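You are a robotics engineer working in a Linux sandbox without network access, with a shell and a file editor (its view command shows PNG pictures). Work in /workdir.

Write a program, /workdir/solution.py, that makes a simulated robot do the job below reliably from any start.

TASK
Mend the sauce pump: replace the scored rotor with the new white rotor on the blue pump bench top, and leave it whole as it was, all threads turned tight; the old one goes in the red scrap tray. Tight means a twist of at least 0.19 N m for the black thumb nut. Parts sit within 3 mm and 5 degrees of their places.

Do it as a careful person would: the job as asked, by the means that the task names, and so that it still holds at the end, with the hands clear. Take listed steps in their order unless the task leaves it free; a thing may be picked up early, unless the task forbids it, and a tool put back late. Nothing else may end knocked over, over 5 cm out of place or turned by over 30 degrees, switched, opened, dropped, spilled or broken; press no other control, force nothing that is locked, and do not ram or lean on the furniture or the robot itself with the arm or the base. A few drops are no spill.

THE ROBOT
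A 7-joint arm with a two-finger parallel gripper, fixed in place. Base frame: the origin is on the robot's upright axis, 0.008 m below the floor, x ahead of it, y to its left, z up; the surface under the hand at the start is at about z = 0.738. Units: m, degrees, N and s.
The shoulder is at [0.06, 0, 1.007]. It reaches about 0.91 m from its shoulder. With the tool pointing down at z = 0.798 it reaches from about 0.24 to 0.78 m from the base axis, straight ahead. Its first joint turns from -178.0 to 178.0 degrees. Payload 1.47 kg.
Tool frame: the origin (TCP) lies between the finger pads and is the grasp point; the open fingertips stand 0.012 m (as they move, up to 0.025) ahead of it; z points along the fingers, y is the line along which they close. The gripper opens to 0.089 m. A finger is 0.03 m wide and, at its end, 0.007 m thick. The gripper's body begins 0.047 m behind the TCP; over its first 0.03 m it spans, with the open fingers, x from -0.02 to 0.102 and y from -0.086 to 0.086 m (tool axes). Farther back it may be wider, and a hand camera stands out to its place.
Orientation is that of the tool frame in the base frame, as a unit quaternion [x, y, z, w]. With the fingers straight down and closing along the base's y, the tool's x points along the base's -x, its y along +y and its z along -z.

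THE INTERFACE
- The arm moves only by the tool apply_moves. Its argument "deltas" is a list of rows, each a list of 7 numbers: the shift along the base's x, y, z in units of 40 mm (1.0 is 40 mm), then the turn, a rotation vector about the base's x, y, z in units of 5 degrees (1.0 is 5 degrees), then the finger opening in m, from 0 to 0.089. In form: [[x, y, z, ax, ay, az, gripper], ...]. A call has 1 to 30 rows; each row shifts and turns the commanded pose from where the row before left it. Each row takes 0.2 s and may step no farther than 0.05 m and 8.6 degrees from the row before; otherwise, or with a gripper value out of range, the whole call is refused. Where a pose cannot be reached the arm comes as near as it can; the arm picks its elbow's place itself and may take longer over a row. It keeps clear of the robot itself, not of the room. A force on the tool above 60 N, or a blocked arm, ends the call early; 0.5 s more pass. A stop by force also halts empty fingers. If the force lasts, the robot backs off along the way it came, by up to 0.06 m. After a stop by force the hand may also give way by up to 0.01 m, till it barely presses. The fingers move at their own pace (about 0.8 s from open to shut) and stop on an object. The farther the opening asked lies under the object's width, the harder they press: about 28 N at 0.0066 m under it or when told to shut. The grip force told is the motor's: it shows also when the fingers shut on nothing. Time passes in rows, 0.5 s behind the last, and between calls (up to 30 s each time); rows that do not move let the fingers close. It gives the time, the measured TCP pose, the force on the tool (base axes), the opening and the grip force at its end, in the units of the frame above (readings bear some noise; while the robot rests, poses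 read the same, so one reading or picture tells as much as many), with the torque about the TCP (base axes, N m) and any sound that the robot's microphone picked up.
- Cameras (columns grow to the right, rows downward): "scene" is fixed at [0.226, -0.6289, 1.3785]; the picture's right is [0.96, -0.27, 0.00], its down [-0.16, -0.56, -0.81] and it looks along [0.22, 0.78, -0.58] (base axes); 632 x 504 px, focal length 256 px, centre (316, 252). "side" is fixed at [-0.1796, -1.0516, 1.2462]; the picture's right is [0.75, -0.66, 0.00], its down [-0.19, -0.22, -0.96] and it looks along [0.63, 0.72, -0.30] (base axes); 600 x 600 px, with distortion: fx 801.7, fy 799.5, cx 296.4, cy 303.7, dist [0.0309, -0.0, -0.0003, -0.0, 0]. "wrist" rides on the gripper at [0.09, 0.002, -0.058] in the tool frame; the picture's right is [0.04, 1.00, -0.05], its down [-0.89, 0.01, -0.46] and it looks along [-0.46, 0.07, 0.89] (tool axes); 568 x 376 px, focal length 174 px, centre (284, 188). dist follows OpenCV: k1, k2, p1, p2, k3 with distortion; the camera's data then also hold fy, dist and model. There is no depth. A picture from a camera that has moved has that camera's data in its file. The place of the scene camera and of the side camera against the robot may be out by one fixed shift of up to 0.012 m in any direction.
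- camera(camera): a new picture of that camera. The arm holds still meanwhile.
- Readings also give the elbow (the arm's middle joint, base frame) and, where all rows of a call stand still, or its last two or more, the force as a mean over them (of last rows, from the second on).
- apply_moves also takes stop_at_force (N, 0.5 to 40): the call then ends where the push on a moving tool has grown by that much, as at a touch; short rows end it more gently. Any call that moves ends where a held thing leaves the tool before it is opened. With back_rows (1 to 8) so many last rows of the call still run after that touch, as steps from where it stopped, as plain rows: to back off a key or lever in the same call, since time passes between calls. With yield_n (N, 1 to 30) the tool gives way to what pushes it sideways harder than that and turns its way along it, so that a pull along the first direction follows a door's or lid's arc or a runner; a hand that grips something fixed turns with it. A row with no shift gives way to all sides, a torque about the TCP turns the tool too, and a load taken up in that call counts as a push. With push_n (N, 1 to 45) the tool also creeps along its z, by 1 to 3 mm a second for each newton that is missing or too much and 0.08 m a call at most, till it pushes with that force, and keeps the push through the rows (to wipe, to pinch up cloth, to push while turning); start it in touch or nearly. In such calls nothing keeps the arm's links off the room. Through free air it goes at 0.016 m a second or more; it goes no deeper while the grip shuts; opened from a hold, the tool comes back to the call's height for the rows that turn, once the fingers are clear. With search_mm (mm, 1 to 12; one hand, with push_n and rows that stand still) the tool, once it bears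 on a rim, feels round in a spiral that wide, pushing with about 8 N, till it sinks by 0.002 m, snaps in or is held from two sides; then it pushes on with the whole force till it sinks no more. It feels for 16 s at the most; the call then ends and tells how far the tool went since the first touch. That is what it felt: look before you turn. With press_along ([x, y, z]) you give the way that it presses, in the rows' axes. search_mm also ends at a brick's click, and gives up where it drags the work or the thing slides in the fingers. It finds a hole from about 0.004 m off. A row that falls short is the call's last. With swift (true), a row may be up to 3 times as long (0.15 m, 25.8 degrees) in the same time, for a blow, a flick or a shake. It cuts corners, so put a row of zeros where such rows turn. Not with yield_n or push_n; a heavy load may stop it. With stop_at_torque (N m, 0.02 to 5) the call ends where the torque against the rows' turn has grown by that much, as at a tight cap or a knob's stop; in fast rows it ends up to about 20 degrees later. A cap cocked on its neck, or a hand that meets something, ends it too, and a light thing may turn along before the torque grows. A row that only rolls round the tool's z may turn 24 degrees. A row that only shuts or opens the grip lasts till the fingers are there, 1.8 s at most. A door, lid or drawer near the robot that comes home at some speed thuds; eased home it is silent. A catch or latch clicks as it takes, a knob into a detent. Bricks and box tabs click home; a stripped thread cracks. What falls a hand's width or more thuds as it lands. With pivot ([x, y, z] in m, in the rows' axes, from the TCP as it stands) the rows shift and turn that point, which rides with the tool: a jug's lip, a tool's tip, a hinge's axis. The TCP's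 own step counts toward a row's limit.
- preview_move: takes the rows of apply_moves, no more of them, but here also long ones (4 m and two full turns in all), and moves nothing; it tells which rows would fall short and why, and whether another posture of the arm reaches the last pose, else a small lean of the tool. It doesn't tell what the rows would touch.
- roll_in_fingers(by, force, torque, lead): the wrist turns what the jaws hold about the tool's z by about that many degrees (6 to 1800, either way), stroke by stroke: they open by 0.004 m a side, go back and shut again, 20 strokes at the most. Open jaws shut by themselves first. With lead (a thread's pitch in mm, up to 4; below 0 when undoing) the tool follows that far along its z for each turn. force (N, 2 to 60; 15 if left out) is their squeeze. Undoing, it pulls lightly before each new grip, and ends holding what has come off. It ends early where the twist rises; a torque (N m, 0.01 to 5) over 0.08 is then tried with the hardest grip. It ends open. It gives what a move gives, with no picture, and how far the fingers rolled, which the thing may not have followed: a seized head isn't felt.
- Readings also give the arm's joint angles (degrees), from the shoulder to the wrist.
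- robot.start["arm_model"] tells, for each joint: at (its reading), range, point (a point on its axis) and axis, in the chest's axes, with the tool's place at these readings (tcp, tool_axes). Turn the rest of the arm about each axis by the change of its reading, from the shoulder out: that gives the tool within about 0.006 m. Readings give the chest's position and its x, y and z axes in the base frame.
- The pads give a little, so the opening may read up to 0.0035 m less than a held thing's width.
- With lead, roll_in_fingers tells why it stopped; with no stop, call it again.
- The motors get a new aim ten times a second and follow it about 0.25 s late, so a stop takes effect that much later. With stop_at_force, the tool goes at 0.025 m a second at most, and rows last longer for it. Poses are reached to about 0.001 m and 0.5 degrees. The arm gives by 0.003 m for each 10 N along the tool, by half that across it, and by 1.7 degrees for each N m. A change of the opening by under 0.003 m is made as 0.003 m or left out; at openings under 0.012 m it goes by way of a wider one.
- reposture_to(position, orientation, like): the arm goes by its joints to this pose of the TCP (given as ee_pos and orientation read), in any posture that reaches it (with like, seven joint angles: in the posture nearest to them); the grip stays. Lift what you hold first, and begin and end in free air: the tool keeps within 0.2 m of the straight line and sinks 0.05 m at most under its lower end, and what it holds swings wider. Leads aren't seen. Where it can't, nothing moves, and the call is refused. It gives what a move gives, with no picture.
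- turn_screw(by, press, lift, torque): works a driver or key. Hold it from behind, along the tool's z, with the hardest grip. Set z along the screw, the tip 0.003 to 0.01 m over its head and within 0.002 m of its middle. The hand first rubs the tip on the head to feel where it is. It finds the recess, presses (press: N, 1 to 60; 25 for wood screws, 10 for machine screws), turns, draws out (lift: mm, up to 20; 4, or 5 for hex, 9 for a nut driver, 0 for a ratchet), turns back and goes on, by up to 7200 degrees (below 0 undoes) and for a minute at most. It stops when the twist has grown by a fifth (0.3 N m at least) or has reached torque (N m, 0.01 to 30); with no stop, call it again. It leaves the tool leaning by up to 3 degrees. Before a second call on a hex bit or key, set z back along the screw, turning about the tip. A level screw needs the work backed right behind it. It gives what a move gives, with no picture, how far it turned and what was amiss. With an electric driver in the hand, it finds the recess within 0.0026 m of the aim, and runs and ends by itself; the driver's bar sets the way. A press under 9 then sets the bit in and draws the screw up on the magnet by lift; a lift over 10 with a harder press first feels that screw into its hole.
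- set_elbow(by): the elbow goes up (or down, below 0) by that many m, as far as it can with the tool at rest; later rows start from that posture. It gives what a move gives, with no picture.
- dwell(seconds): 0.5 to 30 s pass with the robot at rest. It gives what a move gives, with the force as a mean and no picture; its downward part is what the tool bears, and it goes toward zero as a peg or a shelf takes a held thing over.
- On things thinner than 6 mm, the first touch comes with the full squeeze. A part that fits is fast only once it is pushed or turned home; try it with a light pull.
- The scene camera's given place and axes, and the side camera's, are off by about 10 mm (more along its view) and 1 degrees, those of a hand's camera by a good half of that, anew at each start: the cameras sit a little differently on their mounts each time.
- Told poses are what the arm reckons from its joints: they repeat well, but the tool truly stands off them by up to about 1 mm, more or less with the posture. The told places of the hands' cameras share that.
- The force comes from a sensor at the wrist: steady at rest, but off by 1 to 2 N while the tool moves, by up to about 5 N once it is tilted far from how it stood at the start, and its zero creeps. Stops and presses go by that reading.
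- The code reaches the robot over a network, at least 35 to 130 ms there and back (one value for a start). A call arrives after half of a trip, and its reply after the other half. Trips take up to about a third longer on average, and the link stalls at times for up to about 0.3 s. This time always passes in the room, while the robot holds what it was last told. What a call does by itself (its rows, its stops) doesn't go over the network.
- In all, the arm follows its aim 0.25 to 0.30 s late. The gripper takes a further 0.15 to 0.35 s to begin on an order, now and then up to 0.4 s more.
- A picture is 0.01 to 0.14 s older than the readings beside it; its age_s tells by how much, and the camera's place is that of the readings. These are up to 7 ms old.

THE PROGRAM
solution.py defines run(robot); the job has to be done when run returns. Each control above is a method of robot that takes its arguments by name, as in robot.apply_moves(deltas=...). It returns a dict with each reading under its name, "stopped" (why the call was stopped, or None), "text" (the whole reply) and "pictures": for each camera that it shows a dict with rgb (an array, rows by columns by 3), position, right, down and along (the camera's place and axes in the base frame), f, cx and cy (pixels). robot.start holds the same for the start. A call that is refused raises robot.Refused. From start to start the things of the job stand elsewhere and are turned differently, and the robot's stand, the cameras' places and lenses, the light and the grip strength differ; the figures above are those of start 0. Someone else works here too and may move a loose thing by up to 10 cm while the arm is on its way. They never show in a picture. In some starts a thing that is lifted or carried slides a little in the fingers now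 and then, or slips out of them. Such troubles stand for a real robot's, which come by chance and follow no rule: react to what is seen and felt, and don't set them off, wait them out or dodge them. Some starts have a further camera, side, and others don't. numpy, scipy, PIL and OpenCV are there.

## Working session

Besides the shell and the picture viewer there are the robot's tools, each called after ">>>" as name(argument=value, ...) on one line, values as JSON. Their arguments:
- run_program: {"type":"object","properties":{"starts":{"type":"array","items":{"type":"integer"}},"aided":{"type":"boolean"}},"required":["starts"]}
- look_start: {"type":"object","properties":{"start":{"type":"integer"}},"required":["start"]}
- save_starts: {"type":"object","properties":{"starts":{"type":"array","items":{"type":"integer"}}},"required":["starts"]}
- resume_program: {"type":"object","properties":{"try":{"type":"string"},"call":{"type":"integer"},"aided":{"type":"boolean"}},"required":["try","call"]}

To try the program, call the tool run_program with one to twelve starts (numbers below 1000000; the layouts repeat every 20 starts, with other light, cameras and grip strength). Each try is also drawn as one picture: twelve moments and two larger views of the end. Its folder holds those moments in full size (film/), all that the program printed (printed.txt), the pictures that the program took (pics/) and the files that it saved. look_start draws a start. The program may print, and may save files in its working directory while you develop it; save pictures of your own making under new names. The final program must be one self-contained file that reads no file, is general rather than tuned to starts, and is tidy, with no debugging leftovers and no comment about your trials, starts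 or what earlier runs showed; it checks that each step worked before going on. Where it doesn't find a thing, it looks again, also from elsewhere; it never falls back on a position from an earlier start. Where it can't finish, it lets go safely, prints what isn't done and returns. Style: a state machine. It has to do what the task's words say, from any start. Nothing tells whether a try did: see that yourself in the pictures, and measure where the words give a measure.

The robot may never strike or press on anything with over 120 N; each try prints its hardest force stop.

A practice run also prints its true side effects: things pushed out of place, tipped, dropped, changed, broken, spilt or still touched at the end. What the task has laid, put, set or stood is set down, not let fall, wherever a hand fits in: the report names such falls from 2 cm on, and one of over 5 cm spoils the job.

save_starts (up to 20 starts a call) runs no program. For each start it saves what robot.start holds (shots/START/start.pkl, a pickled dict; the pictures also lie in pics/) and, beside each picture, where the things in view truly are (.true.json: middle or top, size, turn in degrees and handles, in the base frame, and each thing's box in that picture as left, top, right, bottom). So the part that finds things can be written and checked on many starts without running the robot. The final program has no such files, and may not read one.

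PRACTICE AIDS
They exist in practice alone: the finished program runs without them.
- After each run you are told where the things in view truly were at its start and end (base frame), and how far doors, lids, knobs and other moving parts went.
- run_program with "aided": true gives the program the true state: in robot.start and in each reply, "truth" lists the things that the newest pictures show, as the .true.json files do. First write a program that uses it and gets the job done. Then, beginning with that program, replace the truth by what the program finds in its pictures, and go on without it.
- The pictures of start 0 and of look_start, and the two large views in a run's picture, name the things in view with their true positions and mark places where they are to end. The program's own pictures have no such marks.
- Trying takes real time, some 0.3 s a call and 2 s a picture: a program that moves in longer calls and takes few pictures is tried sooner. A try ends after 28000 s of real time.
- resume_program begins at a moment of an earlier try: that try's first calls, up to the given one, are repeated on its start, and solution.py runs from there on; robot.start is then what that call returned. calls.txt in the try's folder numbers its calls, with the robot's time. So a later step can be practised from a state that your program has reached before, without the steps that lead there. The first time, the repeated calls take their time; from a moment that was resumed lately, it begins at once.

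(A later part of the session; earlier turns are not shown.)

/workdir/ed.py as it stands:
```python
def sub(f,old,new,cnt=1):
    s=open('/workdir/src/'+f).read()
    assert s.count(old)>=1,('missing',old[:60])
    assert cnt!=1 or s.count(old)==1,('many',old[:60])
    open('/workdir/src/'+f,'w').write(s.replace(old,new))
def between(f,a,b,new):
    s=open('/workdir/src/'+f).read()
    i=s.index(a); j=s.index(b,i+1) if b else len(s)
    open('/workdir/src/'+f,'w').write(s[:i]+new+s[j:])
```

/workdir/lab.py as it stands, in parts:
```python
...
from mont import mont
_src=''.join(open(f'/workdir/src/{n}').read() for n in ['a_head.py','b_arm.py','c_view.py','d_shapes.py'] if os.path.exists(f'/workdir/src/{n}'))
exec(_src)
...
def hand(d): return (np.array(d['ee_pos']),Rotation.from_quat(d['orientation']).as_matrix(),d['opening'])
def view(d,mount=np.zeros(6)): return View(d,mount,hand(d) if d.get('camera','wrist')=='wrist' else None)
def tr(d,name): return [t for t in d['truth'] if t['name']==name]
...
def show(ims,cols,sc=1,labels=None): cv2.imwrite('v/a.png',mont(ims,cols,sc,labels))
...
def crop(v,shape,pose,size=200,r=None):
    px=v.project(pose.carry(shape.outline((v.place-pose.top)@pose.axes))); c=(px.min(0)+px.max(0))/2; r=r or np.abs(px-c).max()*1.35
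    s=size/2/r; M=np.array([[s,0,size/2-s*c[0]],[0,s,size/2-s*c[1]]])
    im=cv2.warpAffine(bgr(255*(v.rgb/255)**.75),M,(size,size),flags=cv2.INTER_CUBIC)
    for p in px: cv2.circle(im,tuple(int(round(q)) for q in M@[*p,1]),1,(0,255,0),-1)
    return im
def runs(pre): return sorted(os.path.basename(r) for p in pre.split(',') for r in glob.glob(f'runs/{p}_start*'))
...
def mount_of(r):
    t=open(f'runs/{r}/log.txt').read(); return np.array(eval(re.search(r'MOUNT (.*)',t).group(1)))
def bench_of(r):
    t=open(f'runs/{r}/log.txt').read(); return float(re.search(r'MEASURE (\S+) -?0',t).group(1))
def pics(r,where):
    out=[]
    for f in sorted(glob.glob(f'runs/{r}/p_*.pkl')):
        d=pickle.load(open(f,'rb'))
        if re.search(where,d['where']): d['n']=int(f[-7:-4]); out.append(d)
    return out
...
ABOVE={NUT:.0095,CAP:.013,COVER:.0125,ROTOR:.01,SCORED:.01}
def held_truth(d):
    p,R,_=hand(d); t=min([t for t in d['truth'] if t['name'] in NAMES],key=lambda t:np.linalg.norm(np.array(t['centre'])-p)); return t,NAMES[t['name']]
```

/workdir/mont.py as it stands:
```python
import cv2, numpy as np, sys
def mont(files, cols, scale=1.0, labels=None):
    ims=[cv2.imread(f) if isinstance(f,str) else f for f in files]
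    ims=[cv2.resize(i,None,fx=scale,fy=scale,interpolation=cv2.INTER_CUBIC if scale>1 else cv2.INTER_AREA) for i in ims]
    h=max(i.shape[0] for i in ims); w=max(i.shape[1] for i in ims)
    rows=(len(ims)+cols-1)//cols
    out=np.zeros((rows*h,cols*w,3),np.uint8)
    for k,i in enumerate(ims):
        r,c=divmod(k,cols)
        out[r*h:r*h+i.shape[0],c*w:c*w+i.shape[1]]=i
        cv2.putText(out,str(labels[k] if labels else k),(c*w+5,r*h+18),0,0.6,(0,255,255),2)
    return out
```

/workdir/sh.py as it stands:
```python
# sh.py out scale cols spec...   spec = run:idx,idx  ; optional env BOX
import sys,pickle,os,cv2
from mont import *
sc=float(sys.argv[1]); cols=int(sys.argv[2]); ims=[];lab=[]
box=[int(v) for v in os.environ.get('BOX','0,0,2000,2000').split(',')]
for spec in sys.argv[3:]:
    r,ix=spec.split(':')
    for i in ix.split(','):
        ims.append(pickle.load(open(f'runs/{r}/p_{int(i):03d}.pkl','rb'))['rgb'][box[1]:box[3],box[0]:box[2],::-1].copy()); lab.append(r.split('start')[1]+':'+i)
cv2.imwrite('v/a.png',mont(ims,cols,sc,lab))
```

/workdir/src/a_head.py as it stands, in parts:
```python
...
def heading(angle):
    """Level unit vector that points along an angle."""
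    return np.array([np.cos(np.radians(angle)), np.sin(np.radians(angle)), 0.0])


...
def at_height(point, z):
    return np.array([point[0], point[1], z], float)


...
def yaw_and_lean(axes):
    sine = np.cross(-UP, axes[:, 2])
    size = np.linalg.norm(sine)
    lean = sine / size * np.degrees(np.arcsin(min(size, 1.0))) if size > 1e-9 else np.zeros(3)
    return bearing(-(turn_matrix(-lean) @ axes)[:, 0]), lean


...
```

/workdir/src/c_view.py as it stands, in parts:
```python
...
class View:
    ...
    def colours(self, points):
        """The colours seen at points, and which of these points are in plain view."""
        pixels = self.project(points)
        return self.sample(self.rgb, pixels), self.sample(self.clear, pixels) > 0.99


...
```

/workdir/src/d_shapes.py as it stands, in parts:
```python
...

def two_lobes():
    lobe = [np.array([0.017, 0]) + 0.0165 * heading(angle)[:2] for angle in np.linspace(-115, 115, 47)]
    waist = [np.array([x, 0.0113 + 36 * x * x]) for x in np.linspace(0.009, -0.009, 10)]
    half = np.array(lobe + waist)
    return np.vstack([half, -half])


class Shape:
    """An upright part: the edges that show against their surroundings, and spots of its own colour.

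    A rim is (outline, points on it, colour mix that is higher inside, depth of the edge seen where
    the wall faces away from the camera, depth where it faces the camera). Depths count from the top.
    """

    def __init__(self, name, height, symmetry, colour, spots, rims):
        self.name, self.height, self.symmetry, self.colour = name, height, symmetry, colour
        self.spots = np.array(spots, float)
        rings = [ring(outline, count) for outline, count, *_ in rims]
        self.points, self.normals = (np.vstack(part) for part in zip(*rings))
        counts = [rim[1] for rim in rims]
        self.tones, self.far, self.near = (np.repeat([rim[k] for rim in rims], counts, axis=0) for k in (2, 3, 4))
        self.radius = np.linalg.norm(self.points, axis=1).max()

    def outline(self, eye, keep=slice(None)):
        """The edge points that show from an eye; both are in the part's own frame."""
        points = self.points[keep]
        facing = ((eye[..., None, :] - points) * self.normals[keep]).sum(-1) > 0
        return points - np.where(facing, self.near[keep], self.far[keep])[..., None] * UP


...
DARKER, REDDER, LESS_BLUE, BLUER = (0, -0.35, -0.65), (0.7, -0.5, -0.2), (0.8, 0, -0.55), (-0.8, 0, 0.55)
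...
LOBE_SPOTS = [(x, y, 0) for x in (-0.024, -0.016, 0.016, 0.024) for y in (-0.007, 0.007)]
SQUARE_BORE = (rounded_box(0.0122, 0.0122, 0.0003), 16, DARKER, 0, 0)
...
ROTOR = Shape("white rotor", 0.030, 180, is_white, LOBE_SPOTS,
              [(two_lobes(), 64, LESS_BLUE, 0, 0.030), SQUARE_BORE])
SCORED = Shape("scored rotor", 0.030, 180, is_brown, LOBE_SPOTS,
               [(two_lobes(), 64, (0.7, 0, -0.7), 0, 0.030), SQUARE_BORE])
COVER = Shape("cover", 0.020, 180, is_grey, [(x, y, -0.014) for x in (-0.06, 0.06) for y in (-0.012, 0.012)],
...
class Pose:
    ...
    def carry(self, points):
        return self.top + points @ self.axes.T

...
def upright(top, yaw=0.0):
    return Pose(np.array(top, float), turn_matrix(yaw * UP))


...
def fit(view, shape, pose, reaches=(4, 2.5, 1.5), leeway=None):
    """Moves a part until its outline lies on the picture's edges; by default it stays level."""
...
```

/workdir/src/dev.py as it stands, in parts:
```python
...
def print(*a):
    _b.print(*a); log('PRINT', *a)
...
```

```bash
cd /workdir; ls runs/018_start55 | grep -v "^p_"; grep -h "PICK\|HOLD" runs/018_*/log.txt | sort | awk '{print}' | cut -c1-80 | head -120; grep -h "^NUT " runs/018_*/log.txt | cut -c1-60
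```

```text
calls.txt
film
film.png
log.txt
map.npz
pics
printed.txt
solution.py
HOLD cover [ 0.    0.   -0.64] 0.75
HOLD cover [ 0.    0.   -0.68] 0.99
HOLD cover [ 0.   -0.    2.82] 0.67
HOLD cover [ 0.   0.  -0.4] 0.61
HOLD cover [ 0.  -0.  -0.4] 0.84
HOLD cover [ 0.01 -0.01  0.17] 0.93
HOLD cover [ 0.03 -0.02  0.12] 0.94
HOLD cover [-0.   -0.    0.43] 0.4
HOLD cover [-0.   -0.   -0.56] 0.79
HOLD cover [-0.   -0.02 -0.43] 0.97
HOLD cover [-0.  -0.   0.2] 0.77
HOLD cover [-0.03 -0.02 -0.22] 0.63
HOLD red cap [ 0.    0.   -0.85] 0.31
HOLD red cap [ 0.    0.01 -2.92] 0.92
HOLD red cap [ 0.   -0.    0.01] 0.7
HOLD red cap [ 0.   -0.    0.18] 0.81
HOLD red cap [ 0.   -0.    0.26] 0.43
HOLD red cap [ 0.  -0.  -0.3] 0.81
HOLD red cap [ 0.02 -0.01 -0.08] 0.72
HOLD red cap [ 0.04 -0.03  0.05] 1.0
HOLD red cap [-0.    0.    0.13] 0.84
HOLD red cap [-0.    0.    0.28] 0.83
HOLD red cap [-0.   -0.    0.04] 0.65
HOLD red cap [-0.   -0.    0.27] 0.89
HOLD red cap [-0.   -0.    0.27] 0.9
HOLD red cap [-0.   -0.    0.44] 0.87
HOLD red cap [-0.   -0.   -0.41] 0.8
HOLD red cap [-0.  -0.   0.6] 0.9
HOLD red cap [-0.01  0.    0.01] 0.73
HOLD red cap [-0.01 -0.01  0.59] 0.4
HOLD red cap [-0.02 -0.02 -0.  ] 0.63
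HOLD red cap [0.   0.   0.23] 0.95
HOLD red cap [0.   0.   0.41] 0.86
HOLD red cap [0.   0.   0.53] 0.81
HOLD red cap [0.  0.  0.7] 0.83
HOLD red cap [0.  0.  0.9] 0.91
HOLD scored rotor [ 0.    0.   -1.29] 0.49
HOLD scored rotor [ 0.   -0.   -1.35] 0.45
HOLD scored rotor [ 0.   0.  -0.5] 0.3
HOLD scored rotor [ 0.  -0.  -1.3] 0.3
HOLD scored rotor [ 0.01 -0.01 -0.36] 0.22
HOLD scored rotor [-0.    0.   -0.89] 0.49
HOLD scored rotor [-0.54 -0.17  0.18] 0.3
HOLD thumb nut [ 0.    0.   -0.21] 0.59
HOLD thumb nut [ 0.    0.   -0.37] 0.92
HOLD thumb nut [ 0.    0.01 -0.04] 0.85
HOLD thumb nut [ 0.   -0.    0.57] 0.85
HOLD thumb nut [ 0.   -0.01 -1.65] 0.94
HOLD thumb nut [ 0.01 -0.   -0.05] 0.87
HOLD thumb nut [ 0.02 -0.    1.52] 0.96
HOLD thumb nut [ 0.03 -0.    0.06] 0.88
HOLD thumb nut [ 0.25 -0.55  9.01] 0.13
HOLD thumb nut [-0.    0.    0.51] 0.95
HOLD thumb nut [-0.    0.    1.04] 0.95
HOLD thumb nut [-0.   -0.    0.16] 0.68
HOLD thumb nut [-0.   -0.    0.17] 0.84
HOLD thumb nut [-0.   -0.    0.96] 0.98
HOLD thumb nut [-0.   -0.   -0.39] 0.91
HOLD thumb nut [-0.01  0.02 -0.1 ] 0.92
HOLD thumb nut [-0.01 -0.03 -0.44] 0.8
HOLD thumb nut [-0.02  0.01  1.91] 0.74
HOLD thumb nut [0.   0.   0.21] 0.89
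HOLD thumb nut [0.   0.   0.81] 0.97
HOLD thumb nut [0.   0.   1.12] 0.95
HOLD thumb nut [0.   0.   1.26] 0.96
HOLD thumb nut [0.   0.02 0.32] 0.91
HOLD thumb nut [0.01 0.03 0.39] 0.9
HOLD white rotor [ 0.    0.   -0.56] 0.56
HOLD white rotor [ 0.   -0.   -0.89] 0.69
HOLD white rotor [-0.   -0.   -0.35] 0.56
HOLD white rotor [-0.01 -0.01  0.34] 0.52
HOLD white rotor [0.01 0.   3.69] 0.5
PICK cover [ 0.  -0.1  0. ] 0.99 False 0
PICK cover [ 0.42 -0.13  0.  ] 0.99 False 2
PICK cover [-0.09  0.19  0.  ] 0.99 False 0
PICK cover [0.05 0.23 0.  ] 1.0 False 0
PICK cover [0.1 0.2 0. ] 0.99 False 0
PICK cover [0.19 0.11 0.  ] 1.0 False 0
PICK red cap [ 0.07 -0.29  0.  ] 1.0 False 0
PICK red cap [ 0.1  -0.23  0.  ] 1.0 False 0
PICK red cap [ 0.11 -0.22  0.  ] 0.9 False 0
PICK red cap [ 0.19 -0.07  0.  ] 0.9 False 0
PICK red cap [ 0.22 -0.09  0.  ] 0.93 False 0
PICK red cap [ 0.3 -0.   0. ] 0.93 False 0
PICK red cap [-0.05 -0.43  0.  ] 1.0 False 0
PICK red cap [-0.06  0.47  0.  ] 0.84 False 0
PICK red cap [-0.09 -0.37  0.  ] 0.95 False 0
PICK red cap [-0.11  0.2   0.  ] 0.83 False 0
PICK thumb nut [ 0.04 -0.38  0.  ] 0.81 False 0
PICK thumb nut [ 0.05 -0.37  0.  ] 0.91 False 0
PICK thumb nut [ 0.13 -0.31  0.  ] 0.9 False 0
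PICK thumb nut [ 0.26 -0.05  0.  ] 0.87 False 0
PICK thumb nut [-0.09  0.18  0.  ] 0.87 False 0
PICK thumb nut [-0.14  0.09  0.  ] 0.82 False 0
PICK thumb nut [-0.16 -0.05  0.  ] 0.85 False 0
PICK thumb nut [-0.25 -0.15  0.  ] 0.88 False 0
PICK thumb nut [-0.9 -0.3  0. ] 0.92 False 0
PICK white rotor [ 0.04 -0.17  0.  ] 0.43 False 0
PICK white rotor [ 0.05 -0.03  0.  ] 0.43 False 0
PICK white rotor [ 0.12 -0.01  0.  ] 0.45 False 0
PICK white rotor [ 0.13 -0.05  0.  ] 0.45 False 0
PICK white rotor [ 0.14 -0.17  0.  ] 0.59 False 0
PICK white rotor [ 0.18 -0.2   0.  ] 0.44 False 0
PICK white rotor [ 0.22 -0.25  0.  ] 0.43 False 0
PICK white rotor [ 0.25 -0.08  0.  ] 0.46 False 0
PICK white rotor [ 0.27 -0.09  0.  ] 0.42 False 0
PICK white rotor [ 0.63 -0.22  0.  ] 0.41 False 0
PICK white rotor [-0.04  0.03  0.  ] 0.45 False 0
PICK white rotor [-0.06 -0.23  0.  ] 0.48 False 0
PICK white rotor [-0.13 -0.22  0.  ] 0.45 False 0
PICK white rotor [-0.17 -0.3   0.  ] 0.44 False 0
PICK white rotor [-0.18 -0.44  0.  ] 0.42 False 0
PICK white rotor [-0.22 -0.11  0.  ] 0.53 False 0
PICK white rotor [-0.24 -0.15  0.  ] 0.38 False 0
PICK white rotor [-0.25  0.13  0.  ] 0.44 False 0
PICK white rotor [-0.31  0.07  0.  ] 0.56 False 8
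PICK white rotor [-0.33  0.03  0.  ] 0.63 False 0
PICK white rotor [-0.37 -0.36  0.  ] 0.44 False 0
PICK white rotor [-0.42 -0.11  0.  ] 0.45 False 0
PICK white rotor [-0.47 -0.23  0.  ] 0.4 False 0
NUT [0.         0.         0.23344974] 0.9007784052566838 [n
NUT [ 0.          0.         -0.18308084] 0.7994411000671029
NUT [0.         0.         0.81313703] 0.928086765730722 [np
NUT [0.         0.         0.09507898] 0.8187905431162668 [n
NUT [ 0.          0.         -0.33236797] 0.9297223419736539
NUT [0.         0.         1.94393767] 0.7674790804557079 [n
NUT [ 0.          0.         -0.26216268] 0.9693344664066649
NUT [0.         0.         1.00431574] 0.8031904566320571 [n
NUT [0.         0.         0.05312935] 0.8232179804344035 [n
NUT [0.         0.         0.18290835] 0.8281535499799739 [n
NUT [0.         0.         0.36086592] 0.9665189655227598 [n
NUT [0.         0.         0.37064809] 0.7826304345720789 [n
NUT [ 0.          0.         -0.03880551] 0.8132361040217556
NUT [ 0.          0.         -0.21214782] 0.8194673696643918
```

```bash
cd /workdir; cat > t7.py <<'E'
from lab import *
ims=[]
for r in runs('018'):
    try: m=mount_of(r)
    except: continue
    k=0
    for d in pics(r,'look<pick_up<fit_rotor'):
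        v=view(d,m); p,R,w=hand(d)
        ts=tr(d,'white rotor')
        if not ts: continue
        t=min(ts,key=lambda t:np.linalg.norm(np.array(t['centre'])-p))
        e=upright(np.array(t['centre'])+[0,0,.015],t['yaw'] if 'yaw' in t else t['turn']); q=fit(v,ROTOR,e)
        k+=1
        if k>2: break
        print(r,d['n'],((q.top-e.top)*1e3).round(2),round(q.yaw-e.yaw,1),round(q.match,2))
        ims.append(crop(v,ROTOR,q,400))
show(ims[:12],4)
E
python t7.py
```

```text
018_start55 25 [0.75 0.25 0.  ] -0.6 0.76
018_start55 26 [0.8  0.15 0.  ] -0.0 0.67
018_start56 25 [0.53 0.06 0.  ] -0.4 0.63
018_start56 26 [0.64 0.33 0.  ] -0.3 0.58
018_start57 26 [-2.34 -3.87  0.  ] 0.4 0.64
018_start57 28 [ 0.01 -0.12  0.  ] 0.8 0.68
018_start58 25 [0.05 1.05 0.  ] -0.6 0.62
018_start58 26 [0.34 2.44 0.  ] -2.4 0.52
018_start59 25 [ 0.4  -0.29  0.  ] 0.1 0.62
018_start59 26 [ 0.08 -0.35  0.  ] 0.1 0.53
018_start61 26 [-0.14  0.27  0.  ] 1.0 0.66
018_start61 27 [-1.   -0.39  0.  ] 1.2 0.46
018_start62 25 [-0.56 -0.54  0.  ] -0.4 0.69
018_start62 26 [-0.44 -0.54  0.  ] -0.2 0.48
```

View /workdir/v/a.png

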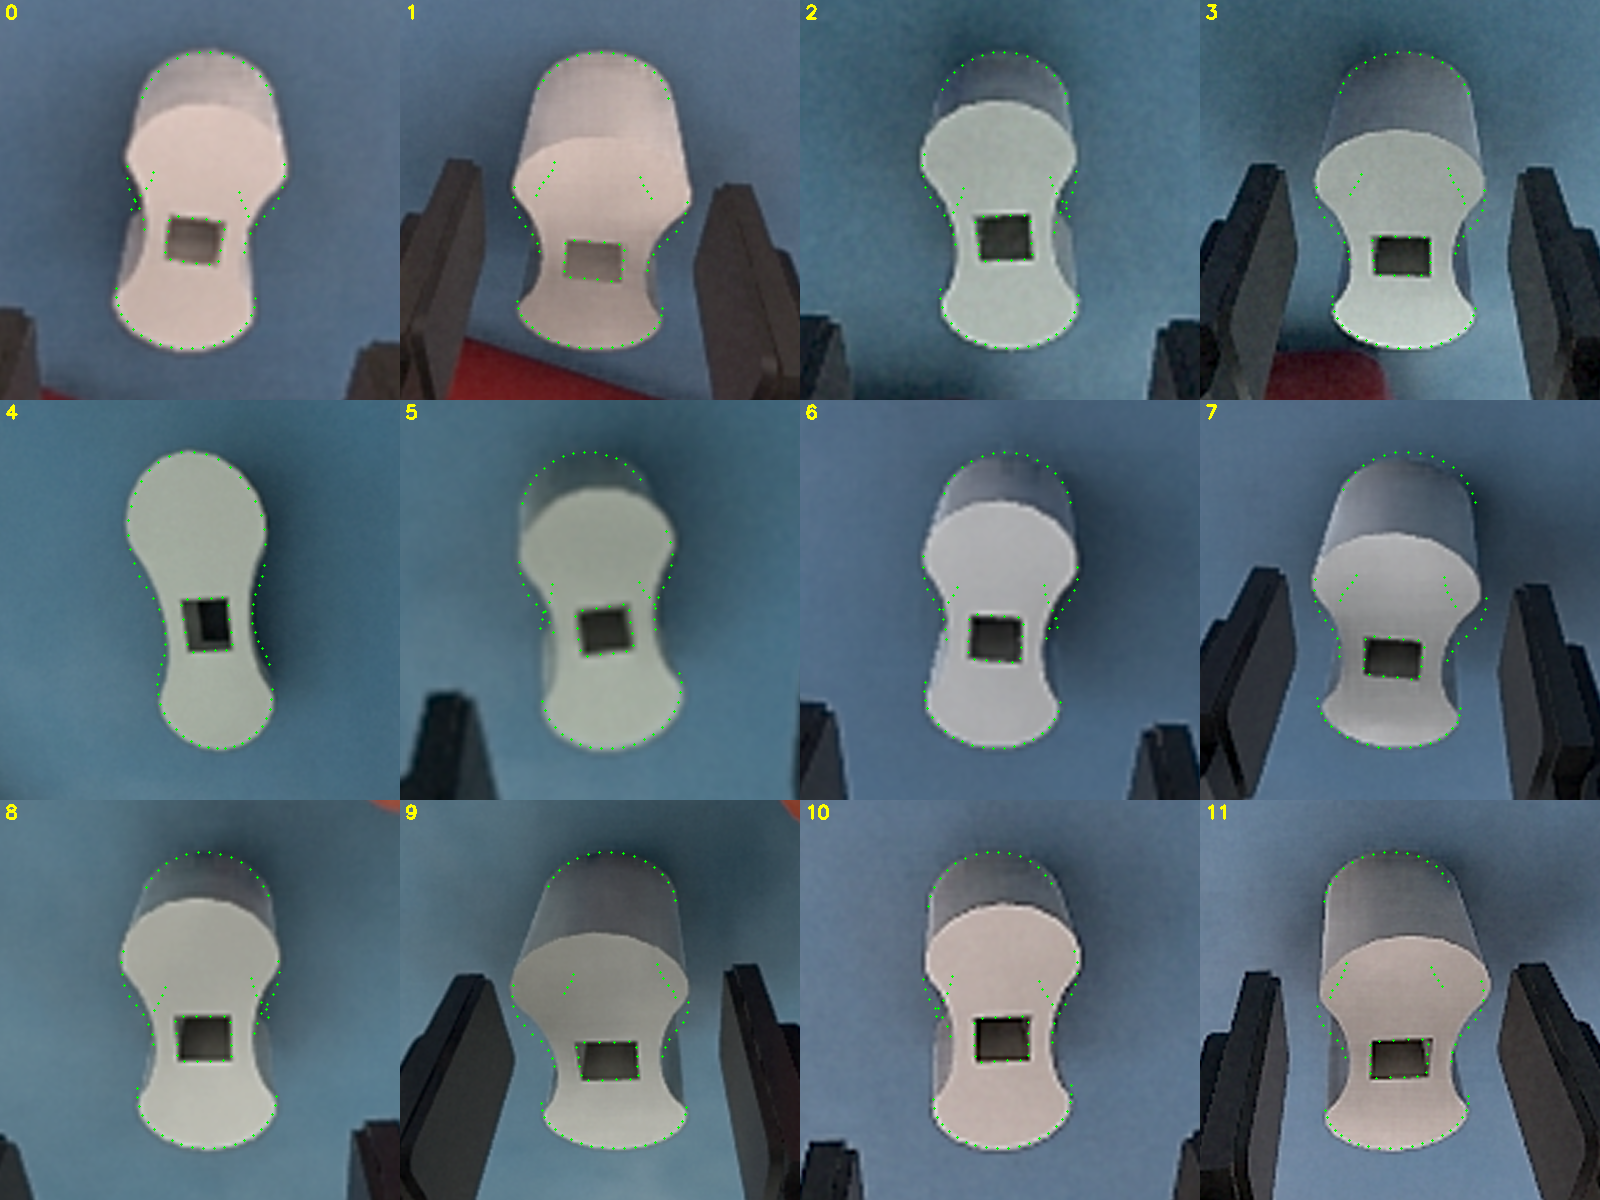

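```bash
cd /workdir; cat > t8.py <<'E'
from lab import *
BR=(0.45,0.25,0.0)
prof=[]
S0=Shape("w",0.03,180,is_white,LOBE_SPOTS,[(two_lobes(),64,BR,0,0),SQUARE_BORE])
angs=np.arange(0,360,3.)
for r in runs('018'):
    try: m=mount_of(r)
    except: continue
    k=0
    for d in pics(r,'look<pick_up<fit_rotor'):
        v=view(d,m); p,R,w=hand(d)
        ts=tr(d,'white rotor')
        t=min(ts,key=lambda t:np.linalg.norm(np.array(t['centre'])-p))
        e=upright(at_height(t['centre'],bench_of(r)+.03),t['yaw'] if 'yaw' in t else t['turn']); q=fit(v,S0,e)
        k+=1
        if k>2: break
        rr=np.arange(0.0075,0.038,0.0001)
        P=np.array([[heading(a)*x for x in rr] for a in angs])
        c,s=v.colours(q.carry(P)); g=(c**2)@np.array(BR)
        dg=-ndimage.gaussian_filter1d(g,3,axis=1,order=1)
        prof.append(rr[dg.argmax(1)])
prof=np.array(prof); n=len(angs)
q=np.array([np.concatenate([prof[:,i],prof[:,(n//2-i)%n],prof[:,(n//2+i)%n],prof[:,(n-i)%n]]) for i in range(n//4+1)])
for a,x in zip(angs,q): 
    r=np.median(x); print(a,round(r*1e3,2),(heading(a)[:2]*r*1e3).round(2), round(np.median(abs(x-r))*1e3,2))
E
python t8.py
```

```text
0.0 33.6 [33.6  0. ] 0.2
3.0 33.6 [33.55  1.76] 0.2
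6.0 33.4 [33.22  3.49] 0.2
9.0 33.35 [32.94  5.22] 0.25
12.0 33.1 [32.38  6.88] 0.2
15.0 32.6 [31.49  8.44] 0.2
18.0 32.3 [30.72  9.98] 0.2
21.0 31.9 [29.78 11.43] 0.3
24.0 31.2 [28.5  12.69] 0.3
27.0 30.55 [27.22 13.87] 0.25
30.0 29.7 [25.72 14.85] 0.3
33.0 28.6 [23.99 15.58] 0.25
36.0 27.6 [22.33 16.22] 0.4
39.0 26.0 [20.21 16.36] 0.4
42.0 24.1 [17.91 16.13] 0.9
45.0 19.5 [13.79 13.79] 1.2
48.0 17.2 [11.51 12.78] 0.75
51.0 15.85 [ 9.97 12.32] 0.35
54.0 14.65 [ 8.61 11.85] 0.45
57.0 14.0 [ 7.62 11.74] 0.3
60.0 13.3 [ 6.65 11.52] 0.3
63.0 12.8 [ 5.81 11.4 ] 0.2
66.0 12.3 [ 5.   11.24] 0.2
69.0 12.0 [ 4.3 11.2] 0.2
72.0 11.6 [ 3.58 11.03] 0.2
75.0 11.4 [ 2.95 11.01] 0.2
78.0 11.2 [ 2.33 10.96] 0.2
81.0 11.1 [ 1.74 10.96] 0.2
84.0 11.0 [ 1.15 10.94] 0.2
87.0 11.0 [ 0.58 10.98] 0.2
90.0 10.95 [ 0.   10.95] 0.25
```

```bash
cd /workdir; python - <<'E'
from ed import *
between('d_shapes.py','def two_lobes():','class Shape:','''def two_lobes():
    quarter = np.array([(33.6, 0), (33.2, 3.5), (32.4, 6.9), (30.7, 10.0), (28.5, 12.7), (25.7, 14.9), (22.3, 16.2),
                        (20.2, 16.4), (17.9, 15.9), (13.8, 13.8), (11.5, 12.8), (8.6, 11.9), (5.0, 11.2)]) / 1000
    half = np.vstack([quarter, [(0, 0.011)], quarter[:0:-1] * [-1, 1]])
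    return np.vstack([half, -half])


''')
sub('d_shapes.py','[(two_lobes(), 64, LESS_BLUE, 0, 0.030), SQUARE_BORE])','[(two_lobes(), 64, (0.8, 0, -0.2), 0, 0), SQUARE_BORE])')
sub('d_shapes.py','[(two_lobes(), 64, (0.7, 0, -0.7), 0, 0.030), SQUARE_BORE])','[(two_lobes(), 64, (0.9, 0, -0.4), 0, 0), SQUARE_BORE])')
E
python t7.py; cat > t9.py <<'E'
from lab import *
ims=[]
for r in runs('018'):
    try: m=mount_of(r)
    except: continue
    for d in pics(r,'see_hold'):
        v=view(d,m); p,R,w=hand(d); t,S=held_truth(d)
        if S.name not in sys.argv[1]: continue
        e=upright(p+R@[0,0,ABOVE[S]],yaw_and_lean(R)[0]); q=fit(v,S,e,leeway=(0,0,4,0,0,0)); q2=fit(v,S,e,leeway=(3,0,4,0,0,0))
        print(r,d['n'],t['name'],'true',((np.array(t['centre'])+[0,0,S.height/2]-e.top)@R*1e3).round(1),t['tilt'],'fit',((q.top-e.top)@R*1e3).round(2),round(q.match,2),'fit',((q2.top-e.top)@R*1e3).round(2),round(q2.match,2))
        ims.append(crop(v,S,q,int(sys.argv[2])))
show(ims,1600//int(sys.argv[2]))
E
python t9.py "white rotor scored rotor" 320
```

```text
018_start55 25 [0.78 0.21 0.  ] -0.2 0.89
018_start55 26 [0.92 0.24 0.  ] -0.2 0.92
018_start56 25 [ 0.58 -0.02  0.  ] -0.2 1.0
018_start56 26 [0.69 0.27 0.  ] -0.2 1.0
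018_start57 26 [-2.38 -3.94  0.  ] 0.3 1.0
018_start57 28 [ 0.14 -0.19  0.  ] 0.2 1.0
018_start58 25 [-0.16  0.93  0.  ] -0.5 0.94
018_start58 26 [0.04 2.23 0.  ] -0.1 0.65
018_start59 25 [ 0.46 -0.25  0.  ] -0.0 1.0
018_start59 26 [ 0.13 -0.28  0.  ] -0.1 1.0
018_start61 26 [0.02 0.26 0.  ] -0.0 1.0
018_start61 27 [-0.6  -0.45  0.  ] -0.1 1.0
018_start62 25 [-0.59 -0.53  0.  ] -0.3 0.97
018_start62 26 [-0.56 -0.58  0.  ] -0.3 0.87
018_start55 23 scored rotor true [-0.6 -0.5 -0.4] 2 fit [ 0.01 -0.05 -1.53] 0.79 fit [-1.34 -0.02 -0.63] 0.79
018_start55 28 white rotor true [0.8 0.5 0.1] 0 fit [-0.    0.   -0.16] 0.93 fit [ 0.8   0.   -0.68] 0.94
018_start56 23 scored rotor true [ 0.8  0.2 -0.2] 0 fit [ 0.  0. -0.] 0.68 fit [ 0.28  0.   -0.27] 0.68
018_start56 28 white rotor true [ 0.  -0.3  3.1] 0 fit [0.01 0.   2.94] 0.59 fit [ 5.23 -0.   -4.19] 0.27
018_start57 24 scored rotor true [ 1.4  0.1 -0.3] 0 fit [ 0.   -0.    0.61] 0.46 fit [ 2.37  0.01 -1.52] 0.52
018_start57 34 white rotor true [ 0.9 -0.5 -0.1] 0 fit [ 0.   -0.   -0.89] 0.8 fit [ 0.22 -0.   -1.05] 0.8
018_start58 23 scored rotor true [ 2.8  1.5 -2.4] 8 fit [ 0.14  0.04 -1.  ] 0.41 fit [-5.5  -0.19  3.92] 0.54
018_start58 28 white rotor true [ 1.5 -1.1 -1.5] 1 fit [-0.   -0.    1.09] 0.8 fit [ 0.34 -0.    0.8 ] 0.82
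018_start59 23 scored rotor true [ 0.2  0.2 -0.1] 0 fit [-0.   -0.   -0.46] 0.85 fit [ 0.18 -0.   -0.57] 0.85
018_start61 23 scored rotor true [-0.1 -0.4 -0.1] 0 fit [-0.   -0.01 -0.88] 0.87 fit [-0.68 -0.   -0.44] 0.89
018_start61 29 white rotor true [ 0.  -0.2  0.1] 0 fit [ 0.    0.   -0.53] 0.96 fit [-0.13  0.   -0.44] 0.97
018_start62 23 scored rotor true [ 0.7 -0.6 -0.8] 0 fit [ 0.   -0.   -0.57] 0.82 fit [ 0.17 -0.   -0.72] 0.81
```

View /workdir/v/a.png

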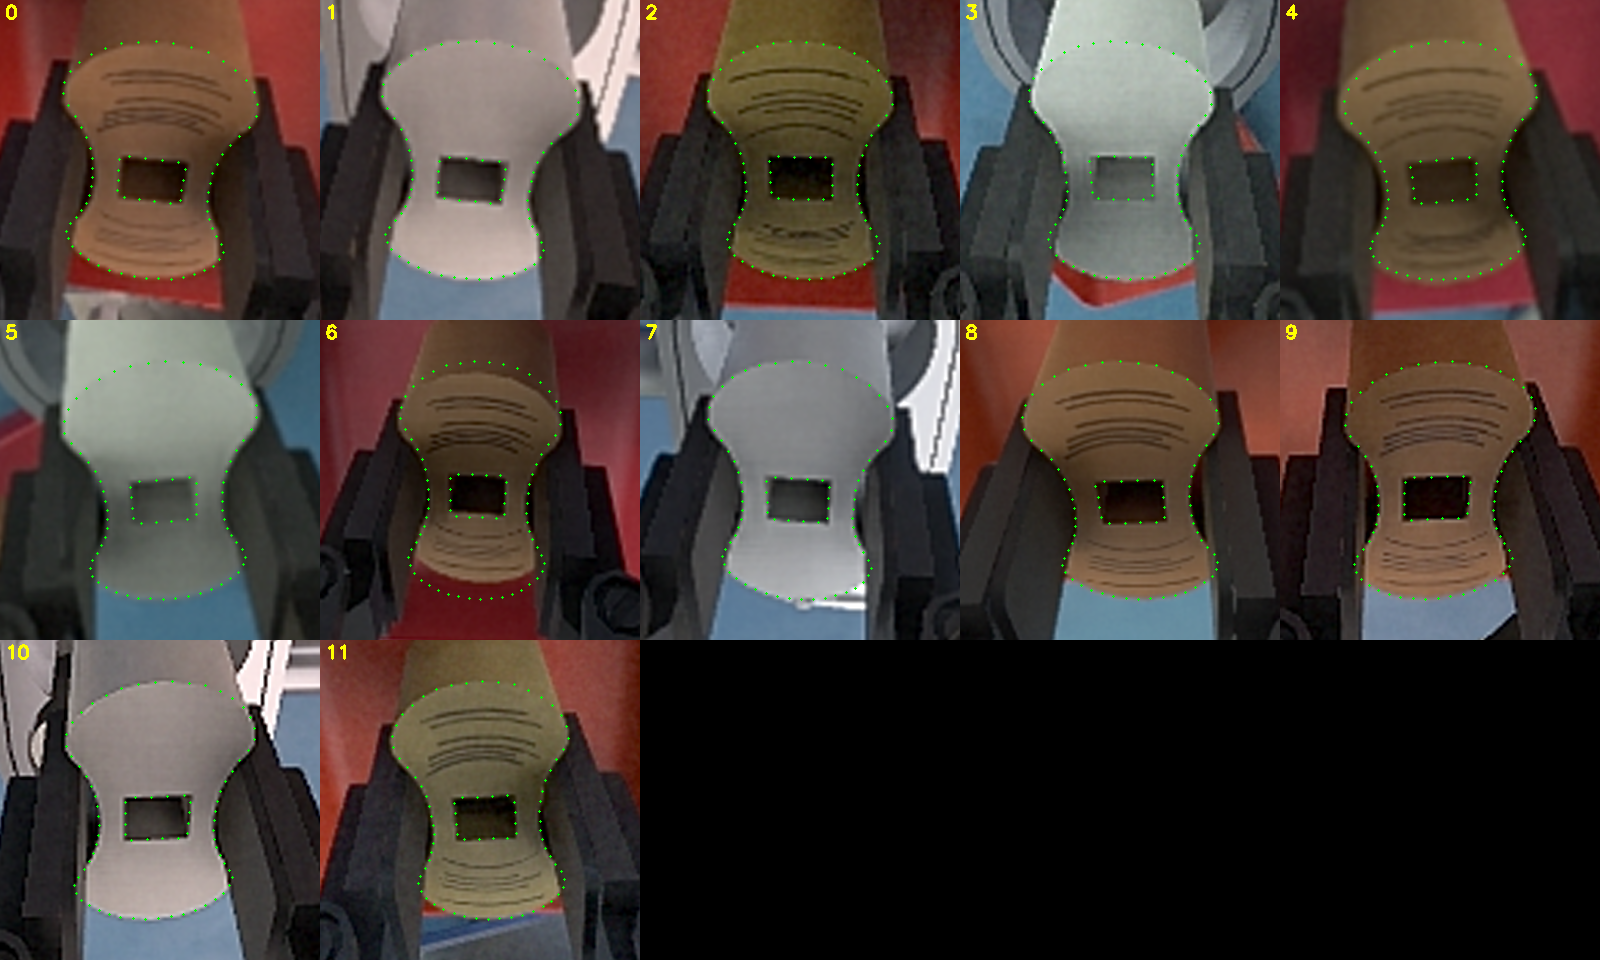

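```bash
cd /workdir; sed -n '218,257p' runs/018_start58/log.txt | cut -c1-210; cat runs/018_start60/log.txt | cut -c1-170 | head -30; python sh.py 0.9 3 018_start60:1,2,3,4,5,6
```

```text
STATE SCRAP_OLD
#189 t366 go<look_down<find_tray<scrap_old [640.1 314.1 988.3] F [ 0.2 -0.3 -0.1] Tz 0.01 op 88.9/0 yaw -151.6 lean 0.3 J3 10 J7 3  
#190 PIC 22 look<look_down<find_tray<scrap_old
#191 t369 go<travel<grip_in_pump<scrap_old [525.2 451.2 912.6] F [0.6 0.1 0.1] Tz 0.01 op 38.9/0 yaw 136.6 lean 0.1 J3 1 J7 88  
#192 t370 go<grip_in_pump<scrap_old<work [524.4 451.6 855.6] F [ 0.3  0.3 -0.1] Tz 0.0 op 38.9/0 yaw 136.8 lean 0.1 J3 1 J7 88  
#193 t372 shift<grip_in_pump<scrap_old<work [524.5 451.6 833. ] F [ 0.   0.1 -0.2] Tz -0.01 op 38.9/0 yaw 136.8 lean 0.1 J3 1 J7 88 {'stop_at_force': 6} 
#194 t373 jaws<close_on<grip_in_pump<scrap_old [524.6 451.7 833.1] F [0.1 0.  0.1] Tz 0.0 op 28.4/28 yaw 136.8 lean 0.1 J3 1 J7 88  
#195 t376 shift<draw_out<scrap_old<work [524.6 451.7 873.6] F [ 0.3 -0.2 -0.5] Tz 0.01 op 28.4/28 yaw 136.8 lean 0.1 J3 1 J7 88 {'stop_at_force': 12} 
#196 t377 go<rise<draw_out<scrap_old [524.2 451.4 912.7] F [ 0.   0.2 -0.7] Tz -0.01 op 28.4/28 yaw 136.8 lean 0.0 J3 1 J7 88  
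#197 t380 go<travel<set_down<scrap_old [711.1 360.8 912.7] F [-0.1  0.5 -0.3] Tz -0.01 op 28.4/28 yaw -131.6 lean 11.2 J3 13 J7 -15  
#198 t382 go<set_down<scrap_old<work [711.1 360.4 793.1] F [ 0.3  0.  -0.6] Tz 0.0 op 28.4/28 yaw -131.6 lean 8.2 J3 12 J7 -15  
#199 PIC 23 look<see_hold<set_down<scrap_old
HOLD scored rotor [-0.54 -0.17  0.18] 0.3
#200 t386 shift<lower<set_down<scrap_old [710.8 360.6 775.2] F [0.3 0.  0.3] Tz 0.01 op 28.4/28 yaw -131.6 lean 8.2 J3 12 J7 -15 {'stop_at_force': 3.0} stopped in row 12: the force on the tool changed by as muc
#201 t387 jaws<release<set_down<scrap_old [710.7 360.6 775.1] F [ 0.2  0.1 -0.1] Tz 0.0 op 38.5/0 yaw -131.6 lean 8.2 J3 12 J7 -15  
#202 t389 go<rise<set_down<scrap_old [711.4 360.8 912.6] F [ 0.7  0.3 -0.1] Tz 0.01 op 38.5/0 yaw -131.6 lean 10.7 J3 12 J7 -16  
STATE FIT_NEW
#203 t392 go<look_down<locate<pick_up [648.5 156.1 916.8] F [ 0.  -0.4  0. ] Tz 0.0 op 88.9/0 yaw -165.2 lean 0.1 J3 7 J7 2  
#204 PIC 24 look<look_down<locate<pick_up
#205 t394 go<travel<pick_up<fit_rotor [687.  166.9 911.7] F [0.1 0.2 0.3] Tz 0.0 op 50.8/0 yaw -107.0 lean 0.2 J3 16 J7 -52  
#206 t396 go<pick_up<fit_rotor<fit_new [687.3 166.5 822.4] F [ 0.4  0.1 -0.6] Tz -0.01 op 50.8/0 yaw -107.2 lean 0.2 J3 15 J7 -51  
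#207 PIC 25 look<pick_up<fit_rotor<fit_new
#208 t397 go<pick_up<fit_rotor<fit_new [686.5 167.4 797. ] F [ 0.   0.1 -0.6] Tz 0.0 op 50.8/0 yaw -107.2 lean 0.4 J3 14 J7 -51  
#209 t399 shift<pick_up<fit_rotor<fit_new [687.3 167.  767.5] F [ 0.2  0.1 -0.1] Tz 0.0 op 50.8/0 yaw -107.3 lean 0.4 J3 14 J7 -50 {'stop_at_force': 5} 
#210 PIC 26 look<pick_up<fit_rotor<fit_new
PICK white rotor [-0.33  0.03  0.  ] 0.63 False 0
#211 t401 jaws<close_on<pick_up<fit_rotor [687.3 167.1 767.7] F [ 0.1  0.2 -0.1] Tz 0.0 op 29.2/28 yaw -107.3 lean 0.4 J3 14 J7 -50  
#212 PIC 27 look<pick_up<fit_rotor<fit_new
#213 t403 go<rise<pick_up<fit_rotor [687.  167.4 912.3] F [ 0.3 -0.4 -0.9] Tz 0.0 op 29.2/28 yaw -107.2 lean 0.4 J3 16 J7 -52  
#214 t407 go<travel<bring<fit_rotor [524.7 451.6 912.5] F [ 0.5 -0.1 -0.8] Tz 0.0 op 29.2/28 yaw 137.0 lean 0.3 J3 0 J7 87  
#215 t408 go<bring<fit_rotor<fit_new [524.2 452.3 893.5] F [ 0.2  0.1 -0.7] Tz 0.01 op 29.2/28 yaw 136.6 lean 0.2 J3 0 J7 88  
#216 PIC 28 look<see_hold<bring<fit_rotor
HOLD white rotor [-0.01 -0.01  0.34] 0.52
#217 t409 go<bring<fit_rotor<fit_new [524.6 452.3 881.7] F [ 0.2  0.1 -0.6] Tz 0.0 op 29.2/28 yaw 136.6 lean 0.2 J3 0 J7 88  
#218 t410 go<bring<fit_rotor<fit_new [524.5 451.9 882.4] F [ 0.2 -0.2 -0.1] Tz -0.01 op 29.2/28 yaw 137.1 lean 0.3 J3 0 J7 87  
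#219 t415 shift<lower<insert<fit_rotor [524.7 452.1 833.8] F [ 0.1 -0.2  0.4] Tz 0.01 op 29.2/28 yaw 137.1 lean 0.4 J3 0 J7 87 {'stop_at_force': 4.0} stopped in row 18: the force on the tool changed by as much 
INSERT white rotor [ 0.16  0.14 -0.24]
#220 t416 jaws<release<leave_seated<fit_rotor [524.7 452.  833.8] F [ 0.3  0.  -0.2] Tz 0.01 op 39.2/0 yaw 137.1 lean 0.3 J3 0 J7 87  
#221 t417 go<rise<leave_seated<fit_rotor [524.2 451.4 911.6] F [-0.3  0.  -0.4] Tz 0.01 op 39.2/0 yaw 137.1 lean 0.3 J3 -0 J7 87  
STATE FIT_CAPS
#1 t1 __init__<__init__<__init__ [ 370.6  103.6 1093.5] F [-0.1  0.   0. ] Tz 0.0 op 88.7/0 yaw -0.0 lean 0.2 J3 -30 J7 -144 {'seconds': 0.5} 
STATE FIND_PUMP
#2 t2 lift_elbow<work [ 370.5  103.5 1093.2] F [ 0.1  0.1 -0.2] Tz 0.0 op 88.7/0 yaw -0.0 lean 0.1 J3 -7 J7 -158 {'by': 0.3} out of reach, approached as far as the arm ca
#3 PIC 1 find_pump<work
#4 t3 go<find_pump<work [ 370.7  103.8 1095.5] F [ 0.   0.  -0.2] Tz 0.0 op 88.7/0 yaw -0.0 lean 0.2 J3 -7 J7 -158  
#5 t9 go<find_pump<work [ 558.9  -42.  1095.4] F [0.1 0.1 0.1] Tz -0.01 op 88.7/0 yaw 175.1 lean 25.0 J3 4 J7 -1  
#6 PIC 2 look<find_pump<work
#7 t12 go<look_down<find_pump<work [ 649.  -141.6 1010.7] F [ 0.4 -0.   0.2] Tz 0.01 op 88.7/0 yaw 166.7 lean 0.3 J3 -0 J7 -0  
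#8 PIC 3 look<look_down<find_pump<work
#9 t14 go<find_pump<work [ 493.8 -248.4 1100.6] F [0.  0.2 0.2] Tz -0.01 op 88.7/0 yaw 150.4 lean 25.2 J3 -8 J7 2  
#10 PIC 4 look<find_pump<work
#11 t17 go<look_down<find_pump<work [ 650.5 -140.4 1007.5] F [0.3 0.3 0.3] Tz 0.0 op 88.7/0 yaw 166.3 lean 0.2 J3 -1 J7 0  
#12 PIC 5 look<look_down<find_pump<work
#13 t20 go<find_pump<work [ 529.3  173.  1098.1] F [ 0.1  0.  -0.3] Tz -0.01 op 88.7/0 yaw -159.7 lean 25.2 J3 18 J7 -5  
#14 PIC 6 look<find_pump<work
#15 t24 go<look_down<find_pump<work [ 646.8 -139.9 1013.6] F [ 0.1 -0.1  0.1] Tz 0.0 op 88.7/0 yaw 166.8 lean 0.0 J3 2 J7 0  
#16 PIC 7 look<look_down<find_pump<work
#17 t28 go<find_pump<work [ 311.6 -431.5 1103.1] F [0.2 0.5 0.8] Tz -0.03 op 88.7/0 yaw 120.0 lean 25.0 J3 -21 J7 6  
#18 PIC 8 look<find_pump<work
#19 t35 go<find_pump<work [ 379.9  383.9 1103.4] F [-0.1 -0.1 -0.4] Tz 0.0 op 88.7/0 yaw -129.7 lean 24.9 J3 31 J7 -10  
#20 PIC 9 look<find_pump<work
PRINT Could not find the pump: the pump is nowhere to be seen.
#21 PIC 10 look<work
#22 t37 shift<recover<work [ 381.   384.  1122.8] F [-0.3 -0.1 -0.5] Tz -0.01 op 88.7/0 yaw -129.8 lean 24.9 J3 30 J7 -9 {'stop_at_force': 12} 
#23 t38 jaws<recover<work [ 380.7  384.1 1122.6] F [-0.2 -0.  -0.5] Tz -0.01 op 88.7/0 yaw -129.8 lean 24.9 J3 30 J7 -9  
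STATE FIND_PUMP
#24 t39 lift_elbow<work [ 380.7  384.1 1122.6] F [-0.2  0.  -0.4] Tz -0.01 op 88.7/0 yaw -129.8 lean 24.9 J3 30 J7 -9 {'by': 0.3} out of reach, approached as far as the a
#25 PIC 11 find_pump<work
#26 t40 go<find_pump<work [ 380.2  383.9 1104.1] F [-0.1  0.4 -0.1] Tz 0.0 op 88.7/0 yaw -129.9 lean 0.3 J3 37 J7 3  
#27 t44 go<find_pump<work [ 558.4  -46.5 1104. ] F [0.  0.1 0.1] Tz -0.01 op 88.7/0 yaw 174.9 lean 25.0 J3 4 J7 -2  
```

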